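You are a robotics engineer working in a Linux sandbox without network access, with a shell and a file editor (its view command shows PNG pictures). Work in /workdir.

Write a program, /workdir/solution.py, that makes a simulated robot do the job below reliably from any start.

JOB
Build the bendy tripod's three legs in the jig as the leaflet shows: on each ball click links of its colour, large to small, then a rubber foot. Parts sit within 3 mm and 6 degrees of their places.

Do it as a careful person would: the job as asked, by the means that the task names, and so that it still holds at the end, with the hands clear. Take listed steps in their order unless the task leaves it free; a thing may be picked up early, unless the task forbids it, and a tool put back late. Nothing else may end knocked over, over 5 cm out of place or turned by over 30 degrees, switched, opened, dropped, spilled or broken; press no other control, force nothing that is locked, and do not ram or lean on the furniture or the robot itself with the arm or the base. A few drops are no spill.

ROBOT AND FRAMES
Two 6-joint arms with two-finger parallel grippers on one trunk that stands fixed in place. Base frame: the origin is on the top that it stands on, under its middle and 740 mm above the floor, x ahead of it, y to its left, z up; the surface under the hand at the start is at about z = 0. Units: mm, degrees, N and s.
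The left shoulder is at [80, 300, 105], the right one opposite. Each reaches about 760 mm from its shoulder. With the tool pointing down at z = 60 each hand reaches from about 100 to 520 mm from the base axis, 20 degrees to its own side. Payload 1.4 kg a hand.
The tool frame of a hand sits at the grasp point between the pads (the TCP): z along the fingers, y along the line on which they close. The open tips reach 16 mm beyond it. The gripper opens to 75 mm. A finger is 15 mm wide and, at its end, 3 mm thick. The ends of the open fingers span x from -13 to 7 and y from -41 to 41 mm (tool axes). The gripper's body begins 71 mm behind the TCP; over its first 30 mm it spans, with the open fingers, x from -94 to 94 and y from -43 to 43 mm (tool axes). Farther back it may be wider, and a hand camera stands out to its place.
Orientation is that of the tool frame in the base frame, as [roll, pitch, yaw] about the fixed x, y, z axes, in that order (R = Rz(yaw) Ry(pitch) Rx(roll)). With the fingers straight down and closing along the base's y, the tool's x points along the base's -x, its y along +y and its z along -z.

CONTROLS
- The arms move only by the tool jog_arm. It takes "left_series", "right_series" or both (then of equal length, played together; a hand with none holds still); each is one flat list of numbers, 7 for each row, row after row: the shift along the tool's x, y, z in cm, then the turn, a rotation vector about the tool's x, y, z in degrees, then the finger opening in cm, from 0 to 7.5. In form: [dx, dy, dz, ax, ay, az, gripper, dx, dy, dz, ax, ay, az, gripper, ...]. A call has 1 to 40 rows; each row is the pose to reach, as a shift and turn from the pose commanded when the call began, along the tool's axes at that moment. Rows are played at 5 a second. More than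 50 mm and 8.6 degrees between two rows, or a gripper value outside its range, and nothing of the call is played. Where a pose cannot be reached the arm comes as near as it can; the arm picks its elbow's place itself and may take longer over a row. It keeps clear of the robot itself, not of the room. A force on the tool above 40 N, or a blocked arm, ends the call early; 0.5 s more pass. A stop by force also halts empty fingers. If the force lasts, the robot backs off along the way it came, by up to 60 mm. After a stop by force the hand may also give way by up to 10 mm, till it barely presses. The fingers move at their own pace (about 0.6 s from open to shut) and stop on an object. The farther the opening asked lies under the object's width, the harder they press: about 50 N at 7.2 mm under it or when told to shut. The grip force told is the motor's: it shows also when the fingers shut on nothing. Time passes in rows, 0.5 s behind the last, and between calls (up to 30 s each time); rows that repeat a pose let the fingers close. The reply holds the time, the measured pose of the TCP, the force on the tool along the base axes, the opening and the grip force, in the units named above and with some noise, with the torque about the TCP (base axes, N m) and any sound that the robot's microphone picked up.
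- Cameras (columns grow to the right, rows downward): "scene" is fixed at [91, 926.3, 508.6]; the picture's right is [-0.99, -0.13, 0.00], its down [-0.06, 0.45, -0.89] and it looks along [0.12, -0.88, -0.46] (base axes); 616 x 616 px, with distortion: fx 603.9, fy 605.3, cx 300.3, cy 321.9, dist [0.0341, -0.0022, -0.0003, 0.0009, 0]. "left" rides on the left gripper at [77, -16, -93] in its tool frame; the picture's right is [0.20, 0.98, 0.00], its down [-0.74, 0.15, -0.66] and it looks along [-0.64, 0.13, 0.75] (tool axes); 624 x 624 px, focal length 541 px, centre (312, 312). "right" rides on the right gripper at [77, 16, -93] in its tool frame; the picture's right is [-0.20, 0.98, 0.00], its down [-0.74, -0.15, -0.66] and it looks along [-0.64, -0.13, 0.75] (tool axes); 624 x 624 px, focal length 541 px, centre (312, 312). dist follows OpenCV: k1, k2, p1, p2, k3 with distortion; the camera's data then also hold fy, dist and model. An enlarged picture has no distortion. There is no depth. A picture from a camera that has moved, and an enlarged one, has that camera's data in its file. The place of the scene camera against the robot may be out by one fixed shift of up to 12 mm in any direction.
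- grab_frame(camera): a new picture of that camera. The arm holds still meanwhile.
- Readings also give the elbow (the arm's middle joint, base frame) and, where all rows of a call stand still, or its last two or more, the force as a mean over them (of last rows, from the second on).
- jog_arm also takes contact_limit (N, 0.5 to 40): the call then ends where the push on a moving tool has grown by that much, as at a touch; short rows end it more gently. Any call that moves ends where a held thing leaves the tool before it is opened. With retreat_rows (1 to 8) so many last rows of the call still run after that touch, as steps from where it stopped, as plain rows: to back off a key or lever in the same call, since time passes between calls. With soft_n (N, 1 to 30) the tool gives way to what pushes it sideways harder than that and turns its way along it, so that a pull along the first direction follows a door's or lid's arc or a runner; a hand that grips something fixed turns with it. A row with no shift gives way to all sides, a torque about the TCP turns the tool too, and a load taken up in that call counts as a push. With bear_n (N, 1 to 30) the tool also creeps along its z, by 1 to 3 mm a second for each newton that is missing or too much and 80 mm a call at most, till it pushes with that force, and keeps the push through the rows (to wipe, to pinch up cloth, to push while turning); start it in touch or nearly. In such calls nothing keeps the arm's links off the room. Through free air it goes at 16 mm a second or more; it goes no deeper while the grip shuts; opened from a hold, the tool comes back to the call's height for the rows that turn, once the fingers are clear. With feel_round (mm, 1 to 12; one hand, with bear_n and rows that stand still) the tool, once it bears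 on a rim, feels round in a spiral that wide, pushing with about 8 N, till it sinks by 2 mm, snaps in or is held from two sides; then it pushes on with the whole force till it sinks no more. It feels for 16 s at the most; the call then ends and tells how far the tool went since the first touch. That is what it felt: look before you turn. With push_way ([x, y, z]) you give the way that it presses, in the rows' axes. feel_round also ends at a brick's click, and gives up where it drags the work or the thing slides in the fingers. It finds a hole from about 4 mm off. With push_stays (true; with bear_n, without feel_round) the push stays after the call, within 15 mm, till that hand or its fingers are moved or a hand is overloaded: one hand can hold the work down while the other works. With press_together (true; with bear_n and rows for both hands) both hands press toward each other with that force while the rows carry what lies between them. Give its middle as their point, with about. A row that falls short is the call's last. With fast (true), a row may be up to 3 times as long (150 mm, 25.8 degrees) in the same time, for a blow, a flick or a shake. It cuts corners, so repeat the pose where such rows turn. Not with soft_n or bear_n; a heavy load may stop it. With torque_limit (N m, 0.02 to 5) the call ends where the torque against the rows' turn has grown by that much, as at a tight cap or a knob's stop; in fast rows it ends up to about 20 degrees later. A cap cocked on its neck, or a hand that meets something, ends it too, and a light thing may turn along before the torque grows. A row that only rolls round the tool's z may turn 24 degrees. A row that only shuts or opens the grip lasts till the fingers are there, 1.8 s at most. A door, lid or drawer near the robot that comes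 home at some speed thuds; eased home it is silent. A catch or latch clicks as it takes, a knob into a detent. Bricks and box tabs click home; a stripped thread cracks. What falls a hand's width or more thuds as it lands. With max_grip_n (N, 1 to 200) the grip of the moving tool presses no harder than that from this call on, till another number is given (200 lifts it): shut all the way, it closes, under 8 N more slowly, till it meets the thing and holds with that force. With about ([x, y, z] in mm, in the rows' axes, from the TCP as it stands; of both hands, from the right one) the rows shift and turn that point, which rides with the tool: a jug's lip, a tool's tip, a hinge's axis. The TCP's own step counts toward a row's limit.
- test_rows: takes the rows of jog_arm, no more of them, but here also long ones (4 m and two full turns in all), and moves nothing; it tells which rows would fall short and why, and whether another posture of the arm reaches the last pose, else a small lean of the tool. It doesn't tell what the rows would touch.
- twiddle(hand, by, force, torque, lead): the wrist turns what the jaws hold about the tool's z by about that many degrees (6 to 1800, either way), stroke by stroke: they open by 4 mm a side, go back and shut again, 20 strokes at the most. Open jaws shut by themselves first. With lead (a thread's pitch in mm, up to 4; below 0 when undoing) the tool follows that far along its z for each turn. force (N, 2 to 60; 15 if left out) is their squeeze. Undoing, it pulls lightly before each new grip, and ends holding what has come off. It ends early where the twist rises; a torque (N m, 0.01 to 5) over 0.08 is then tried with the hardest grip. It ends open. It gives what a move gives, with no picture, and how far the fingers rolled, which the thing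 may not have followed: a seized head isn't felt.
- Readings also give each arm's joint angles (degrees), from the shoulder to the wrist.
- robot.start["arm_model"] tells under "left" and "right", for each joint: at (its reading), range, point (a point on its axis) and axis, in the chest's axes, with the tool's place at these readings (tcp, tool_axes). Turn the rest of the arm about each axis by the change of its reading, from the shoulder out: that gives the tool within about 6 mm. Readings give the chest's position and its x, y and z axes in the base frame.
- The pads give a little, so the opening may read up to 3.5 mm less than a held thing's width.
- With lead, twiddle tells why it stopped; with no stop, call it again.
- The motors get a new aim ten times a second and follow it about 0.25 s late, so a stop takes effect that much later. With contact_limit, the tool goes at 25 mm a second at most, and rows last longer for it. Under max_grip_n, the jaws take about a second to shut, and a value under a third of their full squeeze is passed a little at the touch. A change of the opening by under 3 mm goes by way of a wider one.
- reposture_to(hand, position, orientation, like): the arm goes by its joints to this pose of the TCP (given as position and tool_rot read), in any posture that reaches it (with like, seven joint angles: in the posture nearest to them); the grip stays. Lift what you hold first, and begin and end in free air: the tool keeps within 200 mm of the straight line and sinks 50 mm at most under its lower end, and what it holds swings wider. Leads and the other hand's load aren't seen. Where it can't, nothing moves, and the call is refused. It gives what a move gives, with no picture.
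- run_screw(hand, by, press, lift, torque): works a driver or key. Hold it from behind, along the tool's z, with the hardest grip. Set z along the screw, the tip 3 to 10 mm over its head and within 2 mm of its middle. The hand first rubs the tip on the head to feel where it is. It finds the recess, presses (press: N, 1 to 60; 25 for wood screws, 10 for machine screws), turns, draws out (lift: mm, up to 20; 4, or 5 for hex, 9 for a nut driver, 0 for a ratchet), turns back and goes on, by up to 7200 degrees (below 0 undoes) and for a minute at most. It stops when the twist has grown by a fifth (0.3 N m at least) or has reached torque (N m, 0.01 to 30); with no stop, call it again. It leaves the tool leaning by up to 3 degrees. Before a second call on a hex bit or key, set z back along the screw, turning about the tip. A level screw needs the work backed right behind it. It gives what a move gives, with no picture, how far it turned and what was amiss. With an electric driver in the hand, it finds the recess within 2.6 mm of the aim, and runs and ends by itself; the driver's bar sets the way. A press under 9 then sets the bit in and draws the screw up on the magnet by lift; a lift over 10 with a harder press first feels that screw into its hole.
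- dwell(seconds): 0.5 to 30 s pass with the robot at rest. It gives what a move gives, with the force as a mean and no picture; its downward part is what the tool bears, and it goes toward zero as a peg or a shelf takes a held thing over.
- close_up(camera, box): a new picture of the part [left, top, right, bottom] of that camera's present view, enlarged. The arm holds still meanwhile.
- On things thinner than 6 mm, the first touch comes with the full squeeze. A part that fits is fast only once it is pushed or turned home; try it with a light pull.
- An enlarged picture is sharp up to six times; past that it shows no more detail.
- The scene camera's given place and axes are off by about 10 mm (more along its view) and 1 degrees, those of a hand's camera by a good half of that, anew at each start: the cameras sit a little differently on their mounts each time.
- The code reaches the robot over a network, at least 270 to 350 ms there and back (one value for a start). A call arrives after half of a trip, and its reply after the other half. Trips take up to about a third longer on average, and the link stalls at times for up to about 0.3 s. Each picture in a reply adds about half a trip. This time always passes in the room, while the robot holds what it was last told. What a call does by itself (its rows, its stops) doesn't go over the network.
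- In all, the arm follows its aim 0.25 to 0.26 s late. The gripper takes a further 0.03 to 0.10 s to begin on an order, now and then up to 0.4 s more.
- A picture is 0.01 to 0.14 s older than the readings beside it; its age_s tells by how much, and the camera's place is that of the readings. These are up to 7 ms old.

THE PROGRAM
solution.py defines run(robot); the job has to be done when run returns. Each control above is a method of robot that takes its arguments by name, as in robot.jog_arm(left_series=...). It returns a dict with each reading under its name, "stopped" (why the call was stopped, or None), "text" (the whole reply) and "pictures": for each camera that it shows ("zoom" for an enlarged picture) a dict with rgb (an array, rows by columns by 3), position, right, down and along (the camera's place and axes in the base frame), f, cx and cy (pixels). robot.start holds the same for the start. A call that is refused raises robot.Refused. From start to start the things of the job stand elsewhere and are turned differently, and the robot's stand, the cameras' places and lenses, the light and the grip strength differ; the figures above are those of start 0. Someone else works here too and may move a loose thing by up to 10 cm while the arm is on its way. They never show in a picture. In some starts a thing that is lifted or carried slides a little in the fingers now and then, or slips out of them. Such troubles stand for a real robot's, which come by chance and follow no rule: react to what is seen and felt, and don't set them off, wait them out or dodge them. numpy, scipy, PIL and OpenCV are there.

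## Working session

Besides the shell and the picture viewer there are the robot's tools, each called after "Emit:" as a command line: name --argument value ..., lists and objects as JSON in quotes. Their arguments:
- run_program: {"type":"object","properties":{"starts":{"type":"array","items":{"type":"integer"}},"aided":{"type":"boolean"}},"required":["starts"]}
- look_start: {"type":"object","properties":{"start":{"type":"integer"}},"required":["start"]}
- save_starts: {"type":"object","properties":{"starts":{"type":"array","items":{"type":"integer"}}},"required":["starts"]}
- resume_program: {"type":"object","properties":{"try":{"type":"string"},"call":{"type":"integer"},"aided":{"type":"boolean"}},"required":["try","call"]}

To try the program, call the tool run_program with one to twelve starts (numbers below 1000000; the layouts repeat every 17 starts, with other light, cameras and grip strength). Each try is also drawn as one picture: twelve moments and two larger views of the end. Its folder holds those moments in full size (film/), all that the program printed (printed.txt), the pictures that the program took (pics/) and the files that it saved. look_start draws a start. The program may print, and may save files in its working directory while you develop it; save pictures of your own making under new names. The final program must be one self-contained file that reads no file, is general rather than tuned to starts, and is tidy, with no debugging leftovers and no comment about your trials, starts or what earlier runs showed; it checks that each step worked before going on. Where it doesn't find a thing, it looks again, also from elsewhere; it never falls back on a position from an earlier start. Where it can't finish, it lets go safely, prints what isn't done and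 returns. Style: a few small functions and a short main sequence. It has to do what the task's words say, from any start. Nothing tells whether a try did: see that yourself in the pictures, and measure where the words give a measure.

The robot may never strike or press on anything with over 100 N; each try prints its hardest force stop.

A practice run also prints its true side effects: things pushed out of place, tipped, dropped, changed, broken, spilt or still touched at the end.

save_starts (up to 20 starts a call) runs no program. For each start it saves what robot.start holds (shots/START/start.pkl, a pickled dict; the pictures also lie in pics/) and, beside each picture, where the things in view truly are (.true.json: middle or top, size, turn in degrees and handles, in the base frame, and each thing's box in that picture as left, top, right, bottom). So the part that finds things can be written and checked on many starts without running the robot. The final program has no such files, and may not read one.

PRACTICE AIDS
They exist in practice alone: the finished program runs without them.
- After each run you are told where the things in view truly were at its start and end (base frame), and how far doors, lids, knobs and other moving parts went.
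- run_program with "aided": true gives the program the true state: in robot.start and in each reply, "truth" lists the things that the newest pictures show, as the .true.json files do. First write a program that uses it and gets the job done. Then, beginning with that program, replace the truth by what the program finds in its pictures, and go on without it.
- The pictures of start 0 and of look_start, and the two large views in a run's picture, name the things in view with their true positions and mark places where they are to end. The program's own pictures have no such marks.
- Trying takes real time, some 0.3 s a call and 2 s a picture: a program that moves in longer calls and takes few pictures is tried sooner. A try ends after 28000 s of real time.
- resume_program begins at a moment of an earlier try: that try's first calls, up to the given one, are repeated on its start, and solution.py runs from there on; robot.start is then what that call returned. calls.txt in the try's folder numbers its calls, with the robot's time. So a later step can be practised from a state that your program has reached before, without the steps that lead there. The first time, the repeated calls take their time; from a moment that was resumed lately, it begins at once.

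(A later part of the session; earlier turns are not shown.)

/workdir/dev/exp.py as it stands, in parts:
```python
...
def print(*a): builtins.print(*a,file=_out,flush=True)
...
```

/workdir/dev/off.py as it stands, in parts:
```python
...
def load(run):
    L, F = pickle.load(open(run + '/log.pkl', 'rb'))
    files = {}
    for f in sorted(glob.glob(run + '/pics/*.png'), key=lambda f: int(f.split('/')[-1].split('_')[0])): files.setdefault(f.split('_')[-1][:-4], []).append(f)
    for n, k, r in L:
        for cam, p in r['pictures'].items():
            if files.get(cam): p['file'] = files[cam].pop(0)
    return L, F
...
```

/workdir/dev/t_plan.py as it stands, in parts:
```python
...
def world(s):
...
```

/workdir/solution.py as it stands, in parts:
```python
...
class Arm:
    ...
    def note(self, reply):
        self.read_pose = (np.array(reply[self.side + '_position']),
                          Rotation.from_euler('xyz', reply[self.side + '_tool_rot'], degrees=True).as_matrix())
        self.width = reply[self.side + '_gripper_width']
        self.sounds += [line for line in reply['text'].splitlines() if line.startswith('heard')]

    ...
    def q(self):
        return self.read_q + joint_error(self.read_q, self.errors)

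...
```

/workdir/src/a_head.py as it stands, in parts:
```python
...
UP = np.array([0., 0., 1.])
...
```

```bash
cd /workdir; cat runs/023_start48/printed.txt | tail -60; echo; tail -80 runs/023_start48/dbg.txt | cut -c1-220
```

```text
Setback: the large white link slipped out.
Setback: the medium orange link slipped out.
Setback: the medium orange link slipped out.
Setback: the medium orange link slipped out.
Setback: a part has been moved.
Setback: a part has been moved.
Setback: the small orange link has gone from its place.
Setback: the small orange link slipped out.
Setback: the left arm was stopped: stopped in row 1 (left hand): the held thing left the tool; the commanded pose is now the measured one.
Setback: a part has been moved.
Setback: the small orange link is out of reach.
Setback: the small orange link is out of reach.
Setback: the small orange link is out of reach.
Setback: the small orange link is out of reach.
Not done: small of the orange leg, foot of the orange leg.

511   press False end [ 0.   0.3 -0.6] z [-3.  -5.8 -7.2 -7.4 -7.4 -7.1] fz [ 0  1 -1  2  5  8  2]
513 PICK small orange link [386.  303.7  16. ] [-0.9  0.2 -0.2] left 45 clock 1002.7
516   SETBACK in pick a part has been moved 
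516 PICK rubber foot [356. 428.   0.]  left 22 clock 1009.0
519   measure True [356.7 427.5  -0.4] 0.99/1.00 [2.7 6.5]
521   measure True [356.4 428.8  -1.3] 0.98/1.00 [2.4 7.8]
526   held [ 2.1  0.4 21.2] tilt 21.8 side 0.1 0.88/1.00 w 23.6 world [332.1 421.7  66.2] [-0.1 -0.1] ([330.0, 413.0, 83.0], 0)
526 DOWN (array([332., 428.,   0.]), Approach(cost=np.float64(0.0), azimuth=np.float64(21.811447786190328), away=array([-23.4,  -9.4,  63.2]))) tilt 21.751499602741305 21.751499602741305
529   held [ 2.   0.8 21.3] tilt 21.6 side -0.9 0.89/1.00 w 23.6 world [308.6 419.5  72.9] [ 0.3 -0.8] ([307.0, 411.0, 90.0], 0)
532   press from [-0.1 -0.5  5.3]
538   press False end [-0.8  0.7 -1.8] z [-2.5 -4.  -7.  -7.3 -7.4 -7.3] fz [ 0 -1  1  0  4  6  1]
540 PICK rubber foot [332. 428.   0.]  left 22 clock 1047.2
542   measure True [331.6 426.6   0.1] 1.00/1.00 [2.6 7.6]
545   measure True [331.5 426.9  -1.2] 0.98/1.00 [2.5 7.9]
550   held [ 3.3  0.2 21.3] tilt 21.8 side 0.9 0.92/1.00 w 23.9 world [307.6 418.1  67.9] [-0.6  0.7] ([306.0, 410.0, 84.0], 0)
550 DOWN (array([308., 428.,   0.]), Approach(cost=np.float64(0.0), azimuth=np.float64(23.500354210532823), away=array([-23.2, -10.1,  63.1]))) tilt 21.812614392524655 21.812614392524655
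552   held [ 3.3  0.3 21.4] tilt 21.8 side 0.9 0.88/1.00 w 23.9 world [286.6 418.   74.9] [-0.8  0.5] ([285.0, 410.0, 91.0], 1)
554   press from [0.3 0.4 6.9]
560   press False end [-0.2  0.1 -1.7] z [-2.5 -6.4 -8.7 -8.7 -8.9 -8.7] fz [0 0 0 1 5 9 2]
562 PICK small white link [195.  -55.2   0. ]  left 27 clock 1079.4
566   measure True [188.4 -58.8   1.5] 0.86/1.00 [-8.6 -4.8]
570   measure True [190.4 -57.8   0.1] 0.92/1.00 [-6.6 -3.8]
575   held [ 4.   0.2 21.2] tilt 26.4 side 1.9 0.96/1.00 w 24.1 world [180.2 -28.1  65.5] [1.4 1.3] ([188.0, -27.0, 88.0], 0)
575 CLICK white
578   held [ 4.   0.2 21.3] tilt 26.4 side 1.8 0.99/1.00 w 24.1 world [262.  100.2 181.8] [0.2 0.3] ([265.0, 99.0, 206.0], 1)
578   legs 0.00/0.00 0.94/0.13 0.97/1.00 0.00/0.00 0.00/0.00 1.00/0.30 0.00/0.00 0.00/0.00 0.88/0.66 [307.5 122.4  -2.4] [0.2 2.2] [([264.0, 156.0, 135.0], 0), ([264.0, 103.0, 95.0], 0), ([264.0, 103.0, 135.0], 0)]
578   below 0.94/0.65 off [ 0.9 -2.8 34.6] [-2.2 -0.5  0.1]
580   held [ 4.   0.3 21.3] tilt 26.4 side 1.8 0.98/1.00 w 24.1 world [260.4 102.2 170.9] [-0.4  2. ] ([263.0, 101.0, 195.0], 2)
580   legs 0.00/0.00 0.93/0.18 0.95/0.91 0.00/0.00 0.00/0.00 0.88/0.50 0.00/0.00 0.00/0.00 0.82/0.78 [308.1 123.4  -2.3] [0.1 2.2] [([264.0, 156.0, 135.0], 0), ([264.0, 103.0, 95.0], 0), ([264.0, 103.0, 135.0], 0)]
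580   below 0.97/0.78 off [-0.6 -1.3 23.3] [-0.1  0.2  0. ]
581   press from [ 0.6  0.3 13.9]
588    !! None ['heard: snap']
589   press True end [-0.7  0.3 -1.3] z [ -4.   -6.2  -9.  -11.5 -14.1 -14.5 -15.7 -15.5] fz [ 1  1  1  1  0  2  2  5 -1]
592   legs 0.00/0.00 0.91/0.18 0.94/0.84 0.00/0.00 0.00/0.00 0.77/0.45 0.00/0.00 0.00/0.00 0.73/0.44 0.85/1.00 [307.6 122.   -1.4] [0.1 2.1] [([264.0, 103.0, 95.0], 0), ([264.0, 103.0, 135.0], 0), ([264.0, 103.0, 170.0],
592 PICK small teal link [423.1  52.1   0. ]  left 22 clock 1131.6
595   measure True [420.7  49.7  -1.5] 0.96/1.00 [-3.3 -4.3]
599   measure True [421.4  51.2  -1.9] 0.96/1.00 [-2.6 -2.8]
604   held [ 2.5  0.6 22.6] tilt 21.5 side -0.1 0.98/1.00 w 24.0 world [423.5  75.3  61.4] [0.1 0.1] ([426.0, 76.0, 86.0], 0)
604 CLICK teal
607   held [ 2.5  0.6 22.7] tilt 21.6 side -0.1 0.87/1.00 w 24.0 world [261.1 156.  179.2] [-0.  -0.3] ([262.0, 154.0, 204.0], 2)
607   legs 0.58/0.23 0.85/0.29 0.95/0.39 0.00/0.00 0.98/0.01 0.74/0.82 0.00/0.00 0.38/0.09 0.75/0.60 0.80/1.00 [310.7 124.9  -1.5] [-0.4  1.8] [([264.0, 103.0, 95.0], 0), ([264.0, 103.0, 135.0], 0), ([264.0, 103.0, 170.0
607   below 0.90/0.82 off [-2.1 -1.6 33.4] [-1.8 -0.6 -0.2]
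609   held [ 2.4  0.6 22.8] tilt 21.5 side -0.2 0.87/1.00 w 24.0 world [263.6 156.3 170.5] [-0.7  1.5] ([264.0, 154.0, 195.0], 1)
609   legs 0.66/0.23 0.90/0.29 1.00/0.32 0.00/0.00 0.86/0.07 0.84/0.87 0.00/0.00 0.47/0.12 0.74/0.63 0.85/1.00 [310.9 125.6  -0.9] [-0.4  1.9] [([264.0, 103.0, 95.0], 0), ([264.0, 103.0, 135.0], 0), ([264.0, 103.0, 170.0
609   below 0.88/0.87 off [-0.4 -1.5 24.4] [-0.1  0.2 -0.4]
610   press from [-1.1 -0.5 13.7]
616    !! None ['heard: snap']
617   press True end [-0.6  0.9 -0.5] z [ -4.   -5.9  -9.8 -12.  -13.4 -14.5 -14.5] fz [ 0 -3  0  2  0  2  3  2]
620   legs 0.72/0.22 0.90/0.28 0.90/0.34 0.84/0.52 0.74/0.62 0.80/0.66 0.80/1.00 0.57/0.52 0.65/0.63 0.76/0.66 0.79/0.64 [311.3 124.4   0.8] [-1.  2.] [([264.0, 103.0, 95.0], 0), ([264.0, 103.0, 135.0], 0), ([264.0, 103.
620 PICK rubber foot [132.   41.6   0. ]  right 32 clock 1176.9
623   measure True [132.   41.5   1.3] 0.94/1.00 [-1.  -0.5]
625   measure True [133.   42.3   0.2] 0.89/1.00 [-0.   0.3]
630   held [ 3.7 -0.7 20.3] tilt 32.0 side 1.0 0.69/1.00 w 23.7 world [127.3   7.9  62.6] [-0.6  0.2] ([126.0, 8.0, 78.0], 1)
630 CLICK white
633   held [ 4.2 -0.8 20. ] tilt 31.9 side 1.5 0.88/1.00 w 23.7 world [265.3  98.3 216.1] [-0.3  0.6] ([264.0, 101.0, 233.0], 1)
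633   legs 0.00/0.00 1.00/0.16 1.00/0.75 0.00/0.00 1.00/0.12 0.99/0.49 0.87/1.00 0.00/0.00 0.00/0.00 0.60/0.16 0.81/1.00 [310.  129.2  -2.4] [ 0.4 -0.4] [([264.0, 103.0, 95.0], 0), ([264.0, 103.0, 135.0], 0), ([264.0, 10
633   below 0.89/1.00 off [ 0.8 -1.8 35.2] [1.  0.8 0.7]
636   held [ 4.1 -0.9 20. ] tilt 31.9 side 1.8 0.86/1.00 w 23.7 world [262.9 100.5 202.5] [ 0.1 -0.5] ([261.0, 104.0, 220.0], 3)
636   legs 0.94/0.04 0.95/0.24 0.99/0.75 0.00/0.00 0.99/0.17 1.00/0.50 0.80/0.91 0.00/0.00 0.00/0.00 0.61/0.32 0.84/1.00 [311.4 128.   -2.7] [ 0.4 -0.5] [([264.0, 103.0, 95.0], 0), ([264.0, 103.0, 135.0], 0), ([264.0, 10
636   below 0.92/1.00 off [-2.7  1.3 22.1] [ 0.1  0.2 -0.4]
637   press from [-0.8  0.4 12.6]
644    !! None ['heard: snap']
645   press True end [ 0.6 -0.5 -0.4] z [ -2.   -5.4  -7.8 -11.2 -11.7 -12.1 -13.2 -13. ] fz [2 2 1 1 2 1 2 1 0]
648   legs 0.90/0.12 0.94/0.41 1.00/0.79 0.00/0.00 0.99/0.22 0.98/0.48 0.89/0.84 0.00/0.00 0.00/0.00 0.55/0.42 0.59/0.65 1.00/1.00 [311.2 128.7  -1.9] [ 0.2 -0.7] [([263.0, 103.0, 135.0], 0), ([263.0, 103.0, 170.0], 0), 
648 PICK rubber foot [308.3 430.4   0. ]  left 38 clock 1227.1
651   measure True [305.6 424.9   1.5] 1.00/1.00 [0.6 5.9]
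654   measure True [305.1 426.6   0.9] 1.00/1.00 [0.1 7.6]
659   held [ 5.9  0.2 19.5] tilt 37.9 side 0.8 0.97/1.00 w 23.7 world [266.5 409.6  58.5] [-0.6  0.5] ([267.0, 402.0, 73.0], 0)
659 CLICK teal
662   held [ 5.6  0.3 19.9] tilt 37.8 side 0.4 0.92/1.00 w 23.7 world [264.6 153.3 217.1] [-0.4 -0.6] ([267.0, 151.0, 232.0], 1)
662   legs 0.00/0.00 0.00/0.00 0.95/0.31 0.00/0.00 0.00/0.00 0.00/0.00 0.96/0.51 0.00/0.00 0.00/0.00 0.00/0.00 0.74/0.36 0.86/1.00 [309.2 124.    0. ] [-0.4  1.4] [([263.0, 103.0, 135.0], 0), ([263.0, 103.0, 170.0], 0), 
662   below 0.99/0.51 off [ 2.5 -3.7 35.5] [-2.4  0.3  0. ]
664   held [ 5.5  0.4 20.1] tilt 37.7 side 0.1 0.94/1.00 w 23.7 world [262.3 156.6 202.3] [-0.3  1.5] ([265.0, 155.0, 218.0], 1)
664   legs 0.00/0.00 0.00/0.00 0.33/0.02 0.00/0.00 0.00/0.00 0.00/0.00 0.90/0.73 0.00/0.00 0.00/0.00 0.35/0.07 0.90/0.69 0.99/1.00 [306.6 128.1   0.2] [-0.   0.9] [([263.0, 103.0, 135.0], 0), ([263.0, 103.0, 170.0], 0), 
664   below 0.96/0.73 off [ 2.3 -1.4 19.5] [ 0.2  0.6 -0.5]
665   press from [-0.6  1.  12. ]
671    !! None ['heard: snap']
672   press True end [ 0.   0.1 -1.1] z [ -3.   -7.   -9.5 -12.2 -12.6 -13.8 -13.6] fz [-2  0  1  1  2  1  2  0]
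675   legs 0.00/0.00 1.00/0.02 0.00/0.00 0.00/0.00 0.00/0.00 0.00/0.00 0.90/0.50 0.94/1.00 0.00/0.00 0.00/0.00 0.75/0.17 0.90/0.67 1.00/1.00 [306.9 126.6   1.1] [-0.  1.] [([263.0, 103.0, 135.0], 0), ([263.0, 103.0, 170.
676 mem 257 cpu 304 clock 1280.2
```

```bash
cd /workdir; grep -nE "PICK|SETBACK|SEARCH|found|DOWN|STAGED|!!|measure " runs/023_start48/dbg.txt | sed -n '25,200p' | cut -c1-260 | head -70
```

```text
63:230   SETBACK in click_on the medium orange link slipped out 
64:230 SEARCH ('medium', 'orange')
65:259   found [(array([154.2, 213.3,   0. ]), array([0., 0., 1.]), np.float64(0.86))] others []
66:259 PICK medium orange link [154.2 213.3   0. ]  right 38 clock 493.2
67:262   measure True [154.4 219.6  -0.7] 1.00/1.00 [-1.6  0.6]
68:265   measure True [154.3 220.   -2.1] 0.97/1.00 [-1.7  1. ]
71:270 STAGED SLIP medium orange link [169.4 176.6  78.3]
72:274   SETBACK in click_on the medium orange link slipped out 
73:274 SEARCH ('medium', 'orange')
74:303   found [(array([165.1, 180.1,   0. ]), array([0., 0., 1.]), np.float64(0.8))] others []
75:303 PICK medium orange link [165.1 180.1   0. ]  left 22 clock 592.4
76:305   measure True [160.5 174.    0.1] 0.93/1.00 [-5.5 -8. ]
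77:308   measure True [165.3 180.1  -2. ] 0.92/1.00 [-0.7 -1.9]
80:313 STAGED SLIP medium orange link [136.  186.4  86.2]
81:317   SETBACK in click_on the medium orange link slipped out 
82:317 SEARCH ('medium', 'orange')
83:346   found [(array([146.6, 185.4,   0. ]), array([0., 0., 1.]), np.float64(0.86))] others [('small teal link', array([426.5,  50.9,   0. ]), np.float64(0.81)), ('medium white link', array([414.9, 212.3,   0. ]), np.float64(0.76))]
84:346 PICK medium orange link [146.6 185.4   0. ]  left 22 clock 675.3
85:348   SETBACK in pick a part has been moved 
86:348 PICK medium orange link [146.6 185.4   0. ]  left 22 clock 705.1
87:352   measure True [142.1 185.1  -2.1] 0.94/1.00 [-1.9 -0.9]
88:355   measure True [142.5 183.6  -2.6] 0.97/1.00 [-1.5 -2.4]
98:373    !! None ['heard: snap']
101:377 PICK medium white link [410.6 208.5   0. ]  left 22 clock 758.5
102:380   measure True [412.5 211.4  -0.6] 0.81/1.00 [1.5 0.4]
103:382   measure True [412.4 212.5  -1.6] 0.93/1.00 [1.4 1.5]
113:401    !! None ['heard: snap']
116:405 PICK medium teal link [294.2 365.    0. ]  left 22 clock 802.0
117:408   measure True [296.8 373.   -0.8] 0.99/1.00 [2.8 6. ]
118:412   measure True [296.6 374.5  -1.5] 0.95/1.00 [2.6 7.5]
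128:432    !! None ['heard: snap']
131:436 PICK small orange link [296.2 525.6   0. ]  left 27 clock 849.7
132:439   SETBACK in pick a part has been moved 
133:439 PICK small orange link [296.2 525.6   0. ]  left 27 clock 858.7
134:441   measure True [296.2 542.   -1.1] 0.96/1.00 [ 4.2 10. ]
135:445   SETBACK in measure_part the small orange link has gone from its place 0.99/0.26
136:447   SETBACK in pick the small orange link has gone from its place 
137:447 PICK small orange link [295.5 542.    0. ]  left 27 clock 872.6
138:449   measure True [295.5 542.8   0.1] 0.97/1.00 [ 3.5 10.8]
139:451   measure True [294.8 543.8  -0.8] 0.96/1.00 [ 2.8 11.8]
142:458    !! None ['heard: thud']
143:459   SETBACK in click_on the small orange link slipped out 
144:459 SEARCH ('small', 'orange')
145:460    !! stopped in row 1 (left hand): the held thing left the tool; the commanded pose is now the measured one []
146:460   SETBACK in search the left arm was stopped: stopped in row 1 (left hand): the held thing left the tool; the commanded pose is now the measured one 
147:460 SEARCH ('small', 'orange')
148:489   found [(array([386. , 303.5,  16. ]), array([-0.9,  0.2, -0.2]), np.float64(0.76))] others [('small teal link', array([423.6,  52.5,   0. ]), np.float64(0.82))]
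149:489 PICK rubber foot [364.2 282.2   0. ]  left 32 clock 947.3
150:492   measure True [367.4 287.7  -4.2] 0.95/1.00 [2.4 2.7]
151:495   measure True [366.6 290.4  -4.1] 0.97/1.00 [1.6 5.4]
153:500 DOWN (array([356., 428.,   0.]), Approach(cost=np.float64(0.0), azimuth=np.float64(20.330436801234644), away=array([-33.7, -12.5,  57.8]))) tilt 31.855358904174867 31.855358904174867
157:513 PICK small orange link [386.  303.7  16. ] [-0.9  0.2 -0.2] left 45 clock 1002.7
158:516   SETBACK in pick a part has been moved 
159:516 PICK rubber foot [356. 428.   0.]  left 22 clock 1009.0
160:519   measure True [356.7 427.5  -0.4] 0.99/1.00 [2.7 6.5]
161:521   measure True [356.4 428.8  -1.3] 0.98/1.00 [2.4 7.8]
163:526 DOWN (array([332., 428.,   0.]), Approach(cost=np.float64(0.0), azimuth=np.float64(21.811447786190328), away=array([-23.4,  -9.4,  63.2]))) tilt 21.751499602741305 21.751499602741305
167:540 PICK rubber foot [332. 428.   0.]  left 22 clock 1047.2
168:542   measure True [331.6 426.6   0.1] 1.00/1.00 [2.6 7.6]
169:545   measure True [331.5 426.9  -1.2] 0.98/1.00 [2.5 7.9]
171:550 DOWN (array([308., 428.,   0.]), Approach(cost=np.float64(0.0), azimuth=np.float64(23.500354210532823), away=array([-23.2, -10.1,  63.1]))) tilt 21.812614392524655 21.812614392524655
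175:562 PICK small white link [195.  -55.2   0. ]  left 27 clock 1079.4
176:566   measure True [188.4 -58.8   1.5] 0.86/1.00 [-8.6 -4.8]
177:570   measure True [190.4 -57.8   0.1] 0.92/1.00 [-6.6 -3.8]
187:588    !! None ['heard: snap']
190:592 PICK small teal link [423.1  52.1   0. ]  left 22 clock 1131.6
191:595   measure True [420.7  49.7  -1.5] 0.96/1.00 [-3.3 -4.3]
192:599   measure True [421.4  51.2  -1.9] 0.96/1.00 [-2.6 -2.8]
202:616    !! None ['heard: snap']
205:620 PICK rubber foot [132.   41.6   0. ]  right 32 clock 1176.9
```

```bash
cd /workdir; cat runs/023_start43/printed.txt | uniq -c; grep -nE "PICK|SETBACK|SEARCH|found|DOWN|STAGED|!!|measure " runs/023_start43/dbg.txt | cut -c1-220 | tail -45
```

```text
      1 Setback: the small white link slipped out.
     11 Setback: the small white link was not found.
      2 Setback: the left arm was held up.
      1 Not done: small of the white leg, foot of the white leg.
62:172 PICK medium white link [ 228.4 -100.     0. ]  right 22 clock 284.2
63:175   measure True [ 230.6 -100.5    0.3] 0.93/1.00 [-1.4 -0.5]
64:177   measure True [ 231.1 -100.8   -0.2] 0.93/1.00 [-0.9 -0.8]
74:198    !! None ['heard: snap']
77:202 PICK medium teal link [141.9 156.9   0. ]  left 32 clock 328.7
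78:206   measure True [140.  155.4   4. ] 0.97/1.00 [-4.  -2.6]
79:208   measure True [141.6 155.4   2.3] 0.90/1.00 [-2.4 -2.6]
89:226    !! None ['heard: snap']
92:230 PICK small orange link [344.6 125.4   0. ]  right 32 clock 371.5
93:233   measure True [345.2 126.7  -1.1] 0.99/1.00 [-2.8 -0.3]
94:238   measure True [344.9 127.6  -2. ] 0.98/1.00 [-3.1  0.6]
104:262    !! None ['heard: snap']
107:266 PICK small white link [237.5 256.6   0. ]  left 27 clock 421.8
108:269   measure True [236.2 256.2   1.1] 0.92/1.00 [-2.8 -1.8]
109:271   measure True [236.1 256.6   0.7] 0.98/1.00 [-2.9 -1.4]
112:278 STAGED SLIP small white link [215.  152.7 239.3]
113:282   SETBACK in click_on the small white link slipped out 
114:282 SEARCH ('small', 'white')
115:340   found [] others []
116:340 SEARCH ('small', 'white')
117:396   found [] others []
118:396 SEARCH ('small', 'white')
119:452   found [] others []
120:452 SEARCH ('small', 'white')
121:508   found [] others []
122:508 PICK small teal link [149.   77.5   0. ]  left 38 clock 883.3
123:511   measure True [145.7  75.4   4. ] 0.91/1.00 [-5.3 -3.6]
124:513   measure True [149.5  74.9   2.4] 0.92/1.00 [-1.5 -4.1]
134:532    !! None ['heard: snap']
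137:536 PICK rubber foot [370.8 -80.5   0. ]  left 32 clock 948.2
138:540   measure True [372.4 -80.5  -1.5] 1.00/1.00 [-2.6 -0.5]
139:543   measure True [372.3 -80.9  -2.1] 1.00/1.00 [-2.7 -0.9]
149:563    !! None ['heard: snap']
152:567 PICK rubber foot [191.9 402.9   0. ]  left 32 clock 992.3
153:569   measure True [189.6 404.4   2.5] 1.00/1.00 [-3.4  1.4]
154:571   measure True [190.  402.8   2. ] 1.00/1.00 [-3.  -0.2]
155:577   SETBACK in pick the left arm was held up 
156:577 PICK rubber foot [192.2 403.1   0. ]  left 38 clock 1009.3
157:579   measure True [188.8 403.1   1.9] 0.99/1.00 [-4.2  0.1]
158:581   measure True [189.7 402.8   2.1] 1.00/1.00 [-3.3 -0.2]
159:585   SETBACK in pick the left arm was held up 
160:585 PICK rubber foot [213.  348.9   0. ]  left 32 clock 1021.1
161:587   measure True [211.  349.5   1.5] 1.00/1.00 [-3.  -0.5]
162:589   measure True [211.5 348.5   1.1] 1.00/1.00 [-2.5 -1.5]
172:606    !! None ['heard: snap']
```

```bash
cd /workdir; export OMP_NUM_THREADS=1; cat > /tmp/h.py <<'E'
import sys; sys.path.insert(0,'/workdir/dev'); from off import *
L,F=load('runs/023_start43')
for i in range(567,586):
    n,k,r=L[i]
    if n=='jog_arm':
        s=k.get('left_series'); print(i, np.array(s[-7:]), 'pos',r['left_position'], 'F',r['left_wrist_force'],'w',r['left_gripper_width'], r['left_joint angles'], [l for l in r['text'].splitlines() if 'short' in l or 'stopp' in l or 'clear' in l][:2])
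    else: print(i,n)
E
python3 /tmp/h.py; python3 dev/ov.py runs/023_start43 2 500 569 571
```

```text
567 grab_frame
568 [ 25.6  15.6   5.3 -14.2  -5.6 -27.5   4.2] pos [161.4, 402.5, 80.6] F [1.0, -1.8, -1.6] w 41.8 [-67.7, -34.9, 0.0, 139.7, 68.7, 57.2, -70.9] []
569 grab_frame
570 [0.4 0.4 4.6 0.5 0.6 0.4 4.2] pos [183.4, 399.9, 40.5] F [-0.8, 0.5, 0.2] w 41.8 [-58.9, -32.5, 0.0, 148.1, 53.4, 58.5, -61.6] []
571 grab_frame
572 [ 0.1  0.1  2.1 -0.3  0.6 -0.1  4.2] pos [189.9, 398.7, 29.0] F [-1.0, 1.0, -0.3] w 41.8 [-56.4, -31.6, 0.0, 150.5, 48.6, 58.9, -58.6] ["left hand out of reach, approached as far as the arm can: row 2 (row 2: the arm would meet the robot's body; short by 9.0 mm and 0.0 degrees)"]
573 [ 0.   0.1  0.6 -0.1  0.6  0.1  4.2] pos [190.5, 399.3, 28.4] F [-0.8, 1.0, -1.0] w 41.8 [-55.8, -31.4, 0.0, 150.4, 48.2, 59.5, -58.2] ["left hand out of reach, approached as far as the arm can: row 1 (row 1: the arm would meet the robot's body; short by 6.0 mm and 1.0 degrees)"]
574 [ 0.  -0.   0.5 -0.   0.2 -0.   4.2] pos [190.4, 399.4, 28.3] F [0.2, 0.7, -0.9] w 41.8 [-55.8, -31.4, 0.0, 150.5, 48.2, 59.5, -58.2] ["left hand out of reach, approached as far as the arm can: row 1 (row 1: the arm would meet the robot's body; short by 5.0 mm and 0.0 degrees)"]
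575 [-0.   0.1 -1.8  0.   0.   0.   4.2] pos [179.8, 400.6, 41.6] F [0.7, -0.8, -1.0] w 41.8 [-59.4, -32.3, 0.0, 147.5, 54.7, 59.2, -62.0] []
576 [-0.7 -0.4 -4.8 -0.4 -1.2  0.3  4.2] pos [159.3, 403.1, 85.4] F [1.6, 0.3, 0.2] w 41.8 [-68.8, -34.3, 0.0, 138.3, 70.7, 57.0, -72.8] []
577 grab_frame
578 [ 0.6  0.9  0.7  4.1 -6.4  6.   4.2] pos [159.7, 413.4, 78.4] F [0.9, -0.4, -0.4] w 41.8 [-78.0, -27.2, 0.0, 138.4, 73.8, 49.8, -92.9] []
579 grab_frame
580 [ 0.7 -0.1  4.6  0.5  0.8 -0.6  4.2] pos [181.6, 403.8, 38.5] F [-0.8, 1.6, -0.4] w 41.8 [-67.5, -27.4, 0.0, 147.5, 57.4, 50.3, -79.6] []
581 grab_frame
582 [ 0.1  0.1  2.1 -0.3  0.3 -0.   4.2] pos [183.6, 403.8, 36.3] F [-2.0, 1.9, 0.4] w 41.8 [-66.9, -27.3, 0.0, 148.0, 56.2, 50.4, -78.7] ["left hand out of reach, approached as far as the arm can: row 1 (row 1: the arm would meet the robot's body; short by 8.0 mm and 0.0 degrees)"]
583 [ 0.1  0.  -1.7  0.   0.   0.   4.2] pos [173.4, 405.3, 48.2] F [-0.4, -0.4, -1.5] w 41.8 [-71.1, -27.2, 0.0, 145.2, 62.7, 50.1, -83.8] []
584 [-0.9 -0.1 -3.9 -1.  -0.4  0.5  4.2] pos [156.1, 411.2, 83.3] F [2.1, -2.6, -0.7] w 41.8 [-79.0, -27.7, 0.0, 137.5, 76.1, 50.0, -93.9] []
585 grab_frame
```

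View /workdir/pics/a.png

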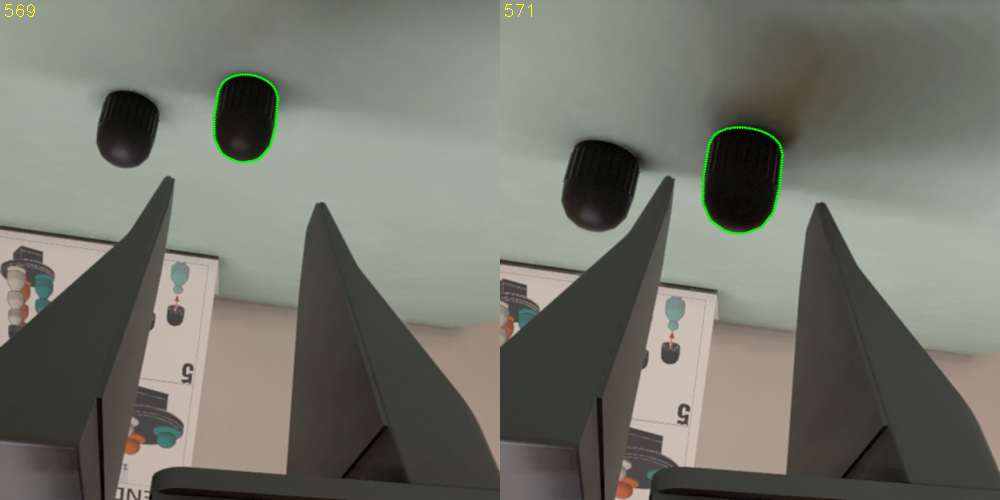

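```bash
cd /workdir; export OMP_NUM_THREADS=1; cat src/[a-z]_*.py > /tmp/cur.py; diff /tmp/cur.py runs/023_start43/solution.py | head -60; ls dev; cat > /tmp/h.py <<'E'
import sys; sys.path.insert(0,'/workdir/dev'); from off import *
import glob,re
g=src('a_head','b_vision','c_bench','d_plan')
for run in sorted(glob.glob('runs/0[12]*_start*')):
    try: L,F=pickle.load(open(run+'/log.pkl','rb'))
    except Exception as e: continue
    robot=types.SimpleNamespace(start=L[0][2]); arms={s:g['Arm'](robot,s) for s in ('left','right')}
    for i,(n,k,r) in enumerate(L):
        if n=='jog_arm' and 'would meet' in r['text']:
            s='left' if 'left_series' in k else 'right'; a=arms[s]; a.note(r)
            oc=g['own_clearance'](a,a.q[None],a.width)[0]
            print(run,i,s,a.read_q,'w',a.width,oc, re.findall(r'would meet[^)]*',r['text'])[-1][:70])
E
python3 /tmp/h.py | cut -c1-230 | tail -70
```

```text
1356a1357,1445
> 
> 
> # ======================= dev hook (not part of the final program)
> import pickle as _pk, time as _time, traceback as _tb
> np.set_printoptions(precision=1, suppress=True, linewidth=220)
> _dbg = open('dbg.txt', 'w'); _LOG = []; _FITS = []
> def dbg(*a): print(len(_LOG) - 1, *a, file=_dbg, flush=True)
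> class _Proxy:
>     def __init__(s, robot):
>         s.robot = robot; s.start = robot.start; s.Refused = robot.Refused; _LOG.append(('start', {}, s.strip(robot.start)))
>     def strip(s, r):
>         r = dict(r); r['pictures'] = {k: {a: b for a, b in p.items() if a != 'rgb'} for k, p in (r.get('pictures') or {}).items()}; return r
>     def __getattr__(s, n):
>         def call(**k):
>             r = getattr(s.robot, n)(**k); _LOG.append((n, k, s.strip(r)))
>             snd = [l for l in r['text'].splitlines() if l.startswith('heard')]
>             if snd or r.get('stopped'): dbg('   !!', r.get('stopped'), snd)
>             return r
>         return call
> _run = run
> def run(robot):
>     t = _time.process_time()
>     try: _run(_Proxy(robot))
>     except Exception: dbg(_tb.format_exc()); raise
>     finally:
>         _pk.dump((_LOG, _FITS), open('log.pkl', 'wb')); dbg('mem', __import__('resource').getrusage(0).ru_maxrss // 1024, 'cpu', round(_time.process_time() - t), 'clock', [r['clock'] for _, _, r in _LOG if 'clock' in r][-1])
> def _truth():
>     for n, k, r in _LOG[::-1]:
>         if r.get('truth') is not None and n in ('grab_frame', 'start'): return r['truth']
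>     return []
> def _near(piece):
>     c = [t for t in _truth() if t['name'] == name(piece)]
>     return min(c, key=lambda t: np.linalg.norm(np.array(t['centre']) - middle(piece))) if c else None
> _tag = [None]
> def _wrap(n, before=None, after=None, tag=False):
>     if n not in globals(): return
>     f = globals()[n]
>     def w(*a, **k):
>         if before: before(*a, **k)
>         old = _tag[0]
>         if tag: _tag[0] = n
>         try: r = f(*a, **k)
>         except Setback as e: dbg('  SETBACK in', n, e, _sup() if n.startswith('meas') else ''); raise
>         finally: _tag[0] = old
>         if after: after(r, *a, **k)
>         return r
>     globals()[n] = w
> _vi = View.__init__
> def _init(s, *a): _vi(s, *a); s.index = len(_LOG) - 1
> View.__init__ = _init
> _last = [None]
> def _fit_after(r, view, *a, **k):
>     _last[0] = r
>     if _tag[0]: _FITS.append((_tag[0], view.index, view.place, view.axes, [tuple(p) for p in r.pieces], r.support, r.shown))
> _wrap('fit', after=_fit_after)
> def _sup(): return ' '.join(f'{s:.2f}/{h:.2f}' for s, h in zip(_last[0].support, _last[0].shown))
> def _m(r, *a, **k):
>     p = _last[0].pieces[0]; t = _near(p)
>     dbg('  measure', r is not None, p.base, _sup(), t and p.base[:2] - t['centre'][:2])
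all.sh
ba.py
base.py
cal.py
col.py
drop.py
e1.py
e2.py
e3.py
e4.py
e5.py
e6.py
e7.py
e8.py
ed.py
exp.py
fing.py
held.py
hook.py
jm.py
jm2.py
mk.sh
mont.py
off.py
ov.py
prof.py
stats.py
survey_only.py
t.py
t_ba.py
t_fallen.py
t_held.py
t_jog.py
t_lying.py
t_model.py
t_plan.py
t_pnp.py
t_probe.py
t_probe2.py
t_probe3.py
t_probe4.py
t_probe5.py
t_probe6.py
t_seat.py
t_stock.py
t_survey.py
t_tone.py
t_why.py
vis.py
runs/017_start15 157 left [-33.8 -32.  144.1  45.3   2.2 -10.5] w 45.7 [  0.5  62.1 100.3 118.7  79.5 105.8] would meet the robot's body; short by 12.0 mm and 0.0 degrees
runs/017_start15 158 left [-33.8 -32.1 144.1  45.3   2.2 -10.5] w 45.7 [  0.5  62.1 100.2 118.7  79.4 105.7] would meet the robot's body; short by 10.0 mm and 0.0 degrees
runs/017_start15 159 left [-33.8 -32.1 144.1  45.3   2.2 -10.5] w 45.7 [  0.5  62.1 100.2 118.7  79.4 105.7] would meet the robot's body; short by 9.0 mm and 0.0 degrees
runs/017_start15 160 left [-33.8 -32.1 144.1  45.3   2.2 -10.5] w 45.7 [  0.4  62.  100.1 118.6  79.3 105.7] would meet the robot's body; short by 7.0 mm and 0.0 degrees
runs/017_start15 161 left [-33.8 -32.1 144.1  45.3   2.2 -10.5] w 45.7 [  0.4  62.  100.1 118.6  79.3 105.7] would meet the robot's body; short by 8.0 mm and 0.0 degrees
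runs/017_start15 162 left [-33.8 -32.  144.1  45.4   2.2 -10.5] w 45.7 [  0.5  62.2 100.2 118.6  79.4 105.7] would meet the robot's body; short by 8.0 mm and 0.0 degrees
runs/017_start2 63 left [-14.6 -29.1 136.7  54.9  -2.1  -0.4] w 49.9 [  6.4  82.6  93.5 102.5  90.1 100.2] would meet the robot's body; short by 14.0 mm and 0.0 degrees
runs/017_start2 64 left [-14.8 -29.2 136.7  54.9  -2.1  -0.5] w 49.9 [  6.4  82.6  93.4 102.4  90.  100.1] would meet the robot's body; short by 18.0 mm and 0.0 degrees
runs/017_start2 65 left [-14.8 -29.2 136.7  54.9  -2.1  -0.5] w 49.9 [  6.4  82.6  93.4 102.4  90.  100.1] would meet the robot's body; short by 16.0 mm and 0.0 degrees
runs/017_start2 66 left [-14.8 -29.2 136.7  54.9  -2.1  -0.5] w 49.9 [  6.4  82.6  93.4 102.4  90.  100.1] would meet the robot's body; short by 14.0 mm and 0.0 degrees
runs/017_start2 67 left [-14.8 -29.2 136.7  54.9  -2.1  -0.5] w 49.9 [  6.3  82.5  93.4 102.5  89.9 100.1] would meet the robot's body; short by 14.0 mm and 0.0 degrees
runs/017_start2 68 left [-14.8 -29.2 136.7  54.9  -2.1  -0.5] w 49.9 [  6.3  82.5  93.4 102.5  89.9 100.1] would meet the robot's body; short by 14.0 mm and 0.0 degrees
runs/017_start4 398 left [ 18.8 -32.6 143.5  44.    3.1  -9.3] w 42.5 [  2.7  66.1 104.1 123.8  87.  113.3] would meet the robot's body; short by 11.0 mm and 0.0 degrees
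runs/020_start29 377 right [ 15.9 -38.8 156.2  36.5 -15.1  28.3] w 42.1 [ 19.2  17.4  55.3 102.2  99.4 126.7] would meet the robot's body; short by 4.0 mm and 0.0 degrees
runs/021_start22 65 left [-47.4 -39.6 151.   55.1   4.2 -28.6] w 49.8 [ 9.5 22.7 69.6 83.5 12.8 46.9] would meet the robot's body; short by 4.0 mm and 0.0 degrees
runs/021_start22 66 left [-47.4 -39.6 151.   55.1   4.2 -28.6] w 49.8 [ 9.5 22.7 69.6 83.5 12.8 46.9] would meet the robot's body; short by 5.0 mm and 1.0 degrees
runs/021_start22 67 left [-47.4 -39.6 151.   55.1   4.2 -28.6] w 49.8 [ 9.5 22.7 69.6 83.5 12.8 46.9] would meet the robot's body; short by 5.0 mm and 1.0 degrees
runs/021_start22 68 left [-47.4 -39.6 151.1  55.1   4.2 -28.6] w 49.8 [ 9.5 22.6 69.6 83.5 12.8 46.9] would meet the robot's body; short by 3.0 mm and 0.0 degrees
runs/021_start22 69 left [-47.4 -39.6 151.1  55.1   4.2 -28.6] w 49.8 [ 9.4 22.6 69.5 83.5 12.8 46.9] would meet the robot's body; short by 4.0 mm and 1.0 degrees
runs/021_start22 70 left [-47.4 -39.6 151.1  55.1   4.2 -28.6] w 49.8 [ 9.4 22.6 69.5 83.5 12.8 46.9] would meet the robot's body; short by 4.0 mm and 1.0 degrees
runs/023_start43 572 left [ 56.1 -31.5 150.7  48.1 -31.   58.3] w 41.8 [ 21.3  32.8  33.   80.7 111.2 125.4] would meet the robot's body; short by 9.0 mm and 0.0 degrees
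runs/023_start43 573 left [ 55.6 -31.2 150.6  47.7 -30.5  57.9] w 41.8 [ 21.8  33.5  34.   81.6 112.2 126.4] would meet the robot's body; short by 6.0 mm and 1.0 degrees
runs/023_start43 574 left [ 55.6 -31.2 150.6  47.7 -30.5  58. ] w 41.8 [ 22.   33.5  34.   81.7 112.2 126.4] would meet the robot's body; short by 5.0 mm and 0.0 degrees
runs/023_start43 582 left [ 66.5 -27.3 148.2  55.6 -39.6  78.1] w 41.8 [ 43.1  37.8  25.2  72.4 115.8 124.9] would meet the robot's body; short by 8.0 mm and 0.0 degrees
```

```bash
cd /workdir; cat dev/t_probe6.py | head -60; echo; cat dev/t_probe5.py | head -40; cat dev/e7.py | head -50; ls runs | head -40
```

```text
import sys; sys.path.insert(0,'/workdir/dev'); from t_plan import *
from scipy.optimize import least_squares
D=pickle.load(open('/tmp/D.pkl','rb')); foot=np.array([60,300,0.]); b=world(1); a=b.arms[0]
def prep(kind):
    P=np.array([d[0] for d in D[kind]]); A=np.array([d[1] for d in D[kind]]); q=g['inverse'](foot,P,A); return P,A,q,g['forward'](foot,q)[2]
def seg(x,a,b):
    d=b-a; t=np.clip(((x-a)*d).sum(-1)/(d*d).sum(-1),0,1); return np.linalg.norm(x-a-t[...,None]*d,axis=-1)
S=g['hand_spheres'](a,46,None); S=S[~((S[:,3]>0)&(S[:,3]<18)&(S[:,2]<-100))|True]
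P,A,q,J=prep('own'); H=P[:,None]+S[:,:3]@A.transpose(0,2,1); sh,el=J[0][:,None],J[1][:,None]
d=np.stack([seg(H,foot,foot+60*UP),np.linalg.norm(H-sh,axis=2),seg(H,sh,el)],-1)-S[:,3,None]
cam=(S[:,2]<-100)&(S[:,0]>-20); mot=S[:,3]==31; grp=[~cam&~mot,cam,mot]
f=lambda x:np.stack([(d[:,m]-x[:3]-e).min((1,2)) for m,e in zip(grp,(0,x[3],x[4]))],1)
r=least_squares(lambda x:f(x).min(1),[45,55,45,0,0],loss='soft_l1',f_scale=2); o=f(r.x)
print(r.x,np.percentile(o.min(1),[0,1,5,50,95,99,100]),np.bincount(o.argmin(1)))
P,A,q,J=prep('post'); H=P[:,None]+S[:,:3]@A.transpose(0,2,1); Lk=g['link_spheres'](q,J); H=np.hstack([H,Lk]); R=np.r_[S[:,3],[42]*Lk.shape[1]]
rho=np.hypot(H[...,0],H[...,1])
def f(x): return np.stack([g['beyond'](rho-x[0],H[...,2]-x[1])-R-10,seg(H,np.array([x[2],0,80]),np.array([x[3],x[4],400]))-x[5]-R],-1)
r=least_squares(lambda x:f(x).min((1,2)),[45,70,0,-100,0,30],loss='soft_l1',f_scale=2); o=f(r.x)
print(r.x,np.percentile(o.min((1,2)),[0,1,5,50,95,99,100]),np.bincount(o.min(1).argmin(1)))
m=o.min((1,2))
for i in np.argsort(-abs(m))[:10]: print(m[i].round(),P[i],np.round(D['post'][i][2:]),q[i])

import sys; sys.path.insert(0,'/workdir/dev'); from t_plan import *
from scipy.optimize import least_squares
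D=pickle.load(open('/tmp/D.pkl','rb')); foot=np.array([60,300,0.])
def prep(kind):
    P=np.array([d[0] for d in D[kind]]); A=np.array([d[1] for d in D[kind]]); q=g['inverse'](foot,P,A); return P,A,q,g['forward'](foot,q)[2]
P,A,q,J=prep('own')
def seg(x,a,b):
    d=b-a; t=np.clip(((x-a)*d).sum(-1)/(d*d).sum(-1),0,1); return np.linalg.norm(x-a-t[...,None]*d,axis=-1)
def gaps(x):
    S=x[4:].reshape(-1,4); H=P[:,None]+S[:,:3]@A.transpose(0,2,1); sh,el=J[0][:,None],J[1][:,None]
    return np.stack([seg(H,foot,foot+x[3]*UP)-x[0],np.linalg.norm(H-sh,axis=2)-x[1],seg(H,sh,el)-x[2]],-1)-S[:,3,None]
rng=np.random.default_rng(0)
for init in ([(80,-16,-97,25),(-45,0,-80,60)],[(80,-16,-97,25),(-45,0,-80,60),(0,0,0,25)],[(80,-16,-97,25),(-10,30,-75,25),(-10,-30,-75,25),(0,0,0,25)],[(80,-16,-97,25),(-10,30,-75,25),(-10,-30,-75,25),(0,25,5,10),(0,-25,5,10),(-44,0,-150,40)]):
    x0=np.r_[55,55,45,60,np.ravel(init)]; best=None
    for k in range(8):
        r=least_squares(lambda x:np.r_[gaps(x).min((1,2)),(x-x0)/15],x0+rng.normal(0,8,len(x0))*(k>0),loss='soft_l1',f_scale=2)
        if best is None or r.cost<best.cost: best=r
    G=gaps(best.x); o=G.min((1,2)); print(best.x[:4].round(),best.x[4:].reshape(-1,4).round().tolist(),np.percentile(o,[0,1,5,50,95,99,100]),np.bincount(G.reshape(len(G),-1).argmin(1)))


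def run(robot):
    import pickle
    L, R = Arm(robot, 'left'), Arm(robot, 'right'); out = []
    rng = np.random.default_rng(int(abs(robot.start['left_position'][0]) * 10))
    for arm in (L, R):
        arm.set_errors(np.zeros(19))
        arm.slide_to(arm.foot + 180 * heading(arm.q[0]) + 225 * UP, leaning(arm.q[0], 22), pace=1)
        arm.swing_to(np.array((35, -28, 102, 80, 0, 0.)) * (arm.sign, 1, 1, 1, 1, 1))
    L.slide_to(L.foot + 280 * heading(-10) + 130 * UP, leaning(-10, 15))
    def test(arm, poses):
        tcp0, now = arm.read_pose; rows = []
        for p, axes in poses: rows += [float(v) for v in (*((p - tcp0) @ now / 10), *rotvec_of(now.T @ axes), opening / 10)]
        try: return robot.test_rows(**{arm.side + '_series': rows})['text']
        except robot.Refused as e: return 'REF ' + str(e)
    while len(out) < 300:
        opening = 46.
        z = rng.choice([21, 21, 40, 60, 90, 130]); tilt = rng.uniform(-38, 42); sw = rng.uniform(-95, 95)
        if len(out) % 3:
            az = 0.; kind = 'own'; axes = leaning(sw, tilt); end = L.foot + 30 * heading(az) + z * UP; way = heading(az)
            starts = [end + d * way for d in (260, 230, 200, 170, 140)]
        else:
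            kind = 'post'; a = rng.uniform(-30, 100); end = 20 * heading(a) + z * UP; way = heading(a); axes = leaning(-85 + sw, tilt)
            starts = [end + d * way for d in (200, 170, 140)]
        ok = [p for p in starts if L.reaches(inverse(L.foot, p, axes))]
        if not ok: continue
        out.append((kind, tilt, sw, z, ok[0], end, axes, test(L, [(ok[0] * (1, 1, 0) + max(z, 60) * UP, axes), (ok[0], axes), (end, axes)])))
    pickle.dump(out, open('probe.pkl', 'wb'))
002_start9
003_start9
004_start9
005_start5
006_start15
007_start1
007_start12
008_start1
009_start1
010_start1
011_start0
011_start14
011_start15
011_start3
011_start5
011_start7
012_start15
013_start0
013_start14
013_start3
013_start7
014_start1
015_start4
016_start1
017_start0
017_start1
017_start15
017_start2
017_start4
017_start7
018_start1
018_start2
019_start0
019_start15
019_start2
019_start7
020_start20
020_start27
020_start28
020_start29
```

```bash
cd /workdir; export OMP_NUM_THREADS=1; ls -la /tmp/D.pkl; cat dev/t_plan.py; cat > /tmp/h.py <<'E'
import sys; sys.path.insert(0,'/workdir/dev'); from t_plan import *
foot=np.array([60,300,0.]); b=world(1); a=b.arms[0]
def seg(x,a,b):
    d=b-a; t=np.clip(((x-a)*d).sum(-1)/(d*d).sum(-1),0,1); return np.linalg.norm(x-a-t[...,None]*d,axis=-1)
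for q in ([56.1,-31.5,150.7,48.1,-31,58.3],[66.5,-27.3,148.2,55.6,-39.6,78.1],[-47.4,-39.6,151.,55.1,4.2,-28.6],[-15.9,-38.8,156.2,36.5,15.1,-28.3]):
    q=np.array(q); P,A,J=g['forward'](foot,q); S=g['hand_spheres'](a,42,None); H=P+S[:,:3]@A.T
    d=np.stack([seg(H,foot,foot+60*UP),np.linalg.norm(H-J[0],axis=1),seg(H,J[0],J[1])],-1)-S[:,3,None]
    print(q,P,[j for j in J]); print(' foot in tool',(foot+30*UP-P)@A,'shoulder',(J[0]-P)@A)
    for k in range(3): i=d[:,k].argmin(); print('  ',k,d[i,k].round(),S[i])
E
python3 /tmp/h.py
```

```text
-rw-r--r-- 1 agent agent 100542 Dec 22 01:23 /tmp/D.pkl
import sys,json,re; sys.path.insert(0,'/workdir/dev'); from off import *
g=src('a_head','b_vision','c_bench','d_plan','e_steps'); UP=g['UP']; Piece=g['Piece']; Mark=g['Mark']; GRIP=g['GRIP']
def world(s):
    st=pickle.load(open(f'shots/{s}/start.pkl','rb')); T={}
    for f in glob.glob(f'shots/{s}/pics/*.true.json'):
        for t in json.load(open(f))['things']: T[t['name'],tuple(t['centre'])]=t
    b=g['Bench'](types.SimpleNamespace(start=st))
    for t in T.values():
        w=t['name'].split(); c=np.array([*t['centre'][:2],0.])
        if w[-1]=='link': b.marks.append(Mark(Piece(w[0],w[1],c,UP),[]))
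        if w[-1]=='foot': b.marks.append(Mark(Piece('foot','black',c,UP),[]))
        if w[-1]=='head': b.studs=[Mark(Piece('stud',k,c+31*g['heading'](t['yaw']+90.+a),UP),[]) for k,a in g['STUD_TURN'].items()]
        if w[-1]=='leaflet': b.leaflet=c-96.5*g['heading'](t['yaw']+90.),t['yaw']+90.
    P=g['MAP_POINTS']; b.ground=np.where((b.distance(P)>0)&(abs(P[...,1])<560)&(P[...,0]>90)&(P[...,0]<650),1,-1)
    return b
def put(arm,q): arm.read_pose=g['forward'](arm.foot,arm.reading_at(q))[:2]
def simulate(b):
    out=[]
    for a in b.arms: put(a,a.parked)
    def go(arm,tcp,axes):
        o=b.other(arm); put(o,o.parked); R=g['route'](b,arm,arm.joints_for(tcp,axes)); path=np.vstack([np.linspace(x,y,30) for x,y in zip([arm.q,*R],R)])
        out.append(f"v{len(R)-1}/{g['clearance'](b,arm,path,max(arm.width,arm.opening),arm.held).min():.0f}"); put(arm,R[-1])
    def pick(b,mark,arm,tilt):
        p=g['taking'](b,arm,mark.piece,tilt); h=g['grasped'](mark.piece,p.azimuth,tilt); out.append(f"|{mark.piece.kind[0]}{mark.piece.colour[0]}{'' if g['upright'](mark.piece) else '_LY'} {arm.side[0].upper()}{tilt} {g['wrapped'](p.azimuth-g['azimuth_of'](mark.piece.base-arm.base)):.0f}:{p.cost:.1f}")
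        ax=g['leaning'](p.azimuth,tilt); tcp=g['waist'](mark.piece)-ax@GRIP; arm.width=arm.opening=g['WIDTH'][h.kind]+18; go(arm,tcp+p.away,ax); arm.held=h; mark.there=False; arm.width=30; arm.opening=0; put(arm,arm.joints_for(tcp+p.away+5*UP,ax))
    def click(b,arm,leg):
        seat=b.seat(leg,arm.held.kind); p=g['leaving'](b,arm,seat,g['grip_tilt'](arm.held)); out.append(f">{p.azimuth-g['azimuth_of'](seat.base-arm.base):.0f}:{p.cost:.1f}")
        go(arm,*g['holding'](arm.held,seat.base+32*UP,p.azimuth)); tcp,ax=g['holding'](arm.held,seat.base,p.azimuth); put(arm,arm.joints_for(tcp+p.away,ax)); arm.held=None; b.built[leg]+=1
    def down(b,arm,*a):
        tilt=g['release_tilt'](arm.held); spot,p=g['free_spot'](b,arm,*a); out.append(f'RELAY{spot[:2]}t{tilt:.0f}:{p.cost:.1f}'); ax=g['leaning'](p.azimuth,tilt)
        go(arm,spot+20*UP-ax@GRIP+p.away,ax); b.marks.append(Mark(g['put_on_table'](arm.held,spot,p.azimuth),[])); arm.held=None
    def search(b,piece): b.built[[k for k in b.built if np.allclose(b.seat(k,piece.kind).base,piece.base)][0]]+=1; raise g['Setback']('')
    g.update(pick=pick,click_on=click,set_down=down,search=search,print=lambda t:len(t)>12 and out.append('!!'+t))
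    return out
if __name__=='__main__':
  for s in map(int,sys.argv[1:]):
    b=world(s); t0=time.time(); out=simulate(b); g['build'](b)
    txt=' '.join(out).split('|')
    odd=[t for t in txt if '!!' in t or 'RELAY' in t or any(float(x)>6 for x in re.findall(r':([\d.]+)',t)) or any(int(x)<9 for x in re.findall(r'/(-?\d+)',t))]
    print(s,round(time.time()-t0),'s',len(txt)-1,'|'.join(odd),flush=True)
[ 56.1 -31.5 150.7  48.1 -31.   58.3] [189.9 398.5  28.9] [array([ 71.2, 316.6, 105. ]), array([ -5.8, 202.1, 330.1]), array([129.8, 403.9, 263. ]), array([138.9, 417.4, 190.8])]
 foot in tool [ 102.2 -113.4  -57.2] shoulder [  53.1 -101.4 -116.2]
   0 81.0 [  89.  -18. -105.   19.]
   1 72.0 [  71.7  -15.  -108.8   16.8]
   2 72.0 [  71.7  -15.  -108.8   16.8]
[ 66.5 -27.3 148.2  55.6 -39.6  78.1] [183.8 404.1  36.6] [array([ 68. , 318.3, 105. ]), array([ 19.7, 207.3, 339.6]), array([115.8, 428.3, 265.3]), array([117.6, 432.4, 191.4])]
 foot in tool [  82.7 -130.7  -47.7] shoulder [  31.8 -116.3 -104.4]
   0 103.0 [  89.  -18. -105.   19.]
   1 83.0 [ -5. -29. -83.  14.]
   2 83.0 [ -5. -29. -83.  14.]
[-47.4 -39.6 151.   55.1   4.2 -28.6] [134.7 205.5  32.4] [array([ 73.5, 285.3, 105. ]), array([-40.4, 409.2, 308.5]), array([128.8, 225.2, 274.9]), array([140.5, 212.5, 202.9])]
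 foot in tool [ 97.9  65.6 -25. ] shoulder [ 63.   52.3 -93.1]
   0 78.0 [  89.  -18. -105.   19.]
   1 53.0 [  71.7  -15.  -108.8   16.8]
   2 53.0 [  71.7  -15.  -108.8   16.8]
[-15.9 -38.8 156.2  36.5  15.1 -28.3] [229.6 275.4  19.8] [array([ 79.2, 294.5, 105. ]), array([-79.9, 339.8, 310.8]), array([155.8, 272.7, 251.3]), array([187.1, 263.8, 184.8])]
 foot in tool [130.5  70.  -86.9] shoulder [  78.4   59.3 -143.4]
   0 73.0 [  89.  -18. -105.   19.]
   1 65.0 [  71.7  -15.  -108.8   16.8]
   2 65.0 [  71.7  -15.  -108.8   16.8]
```

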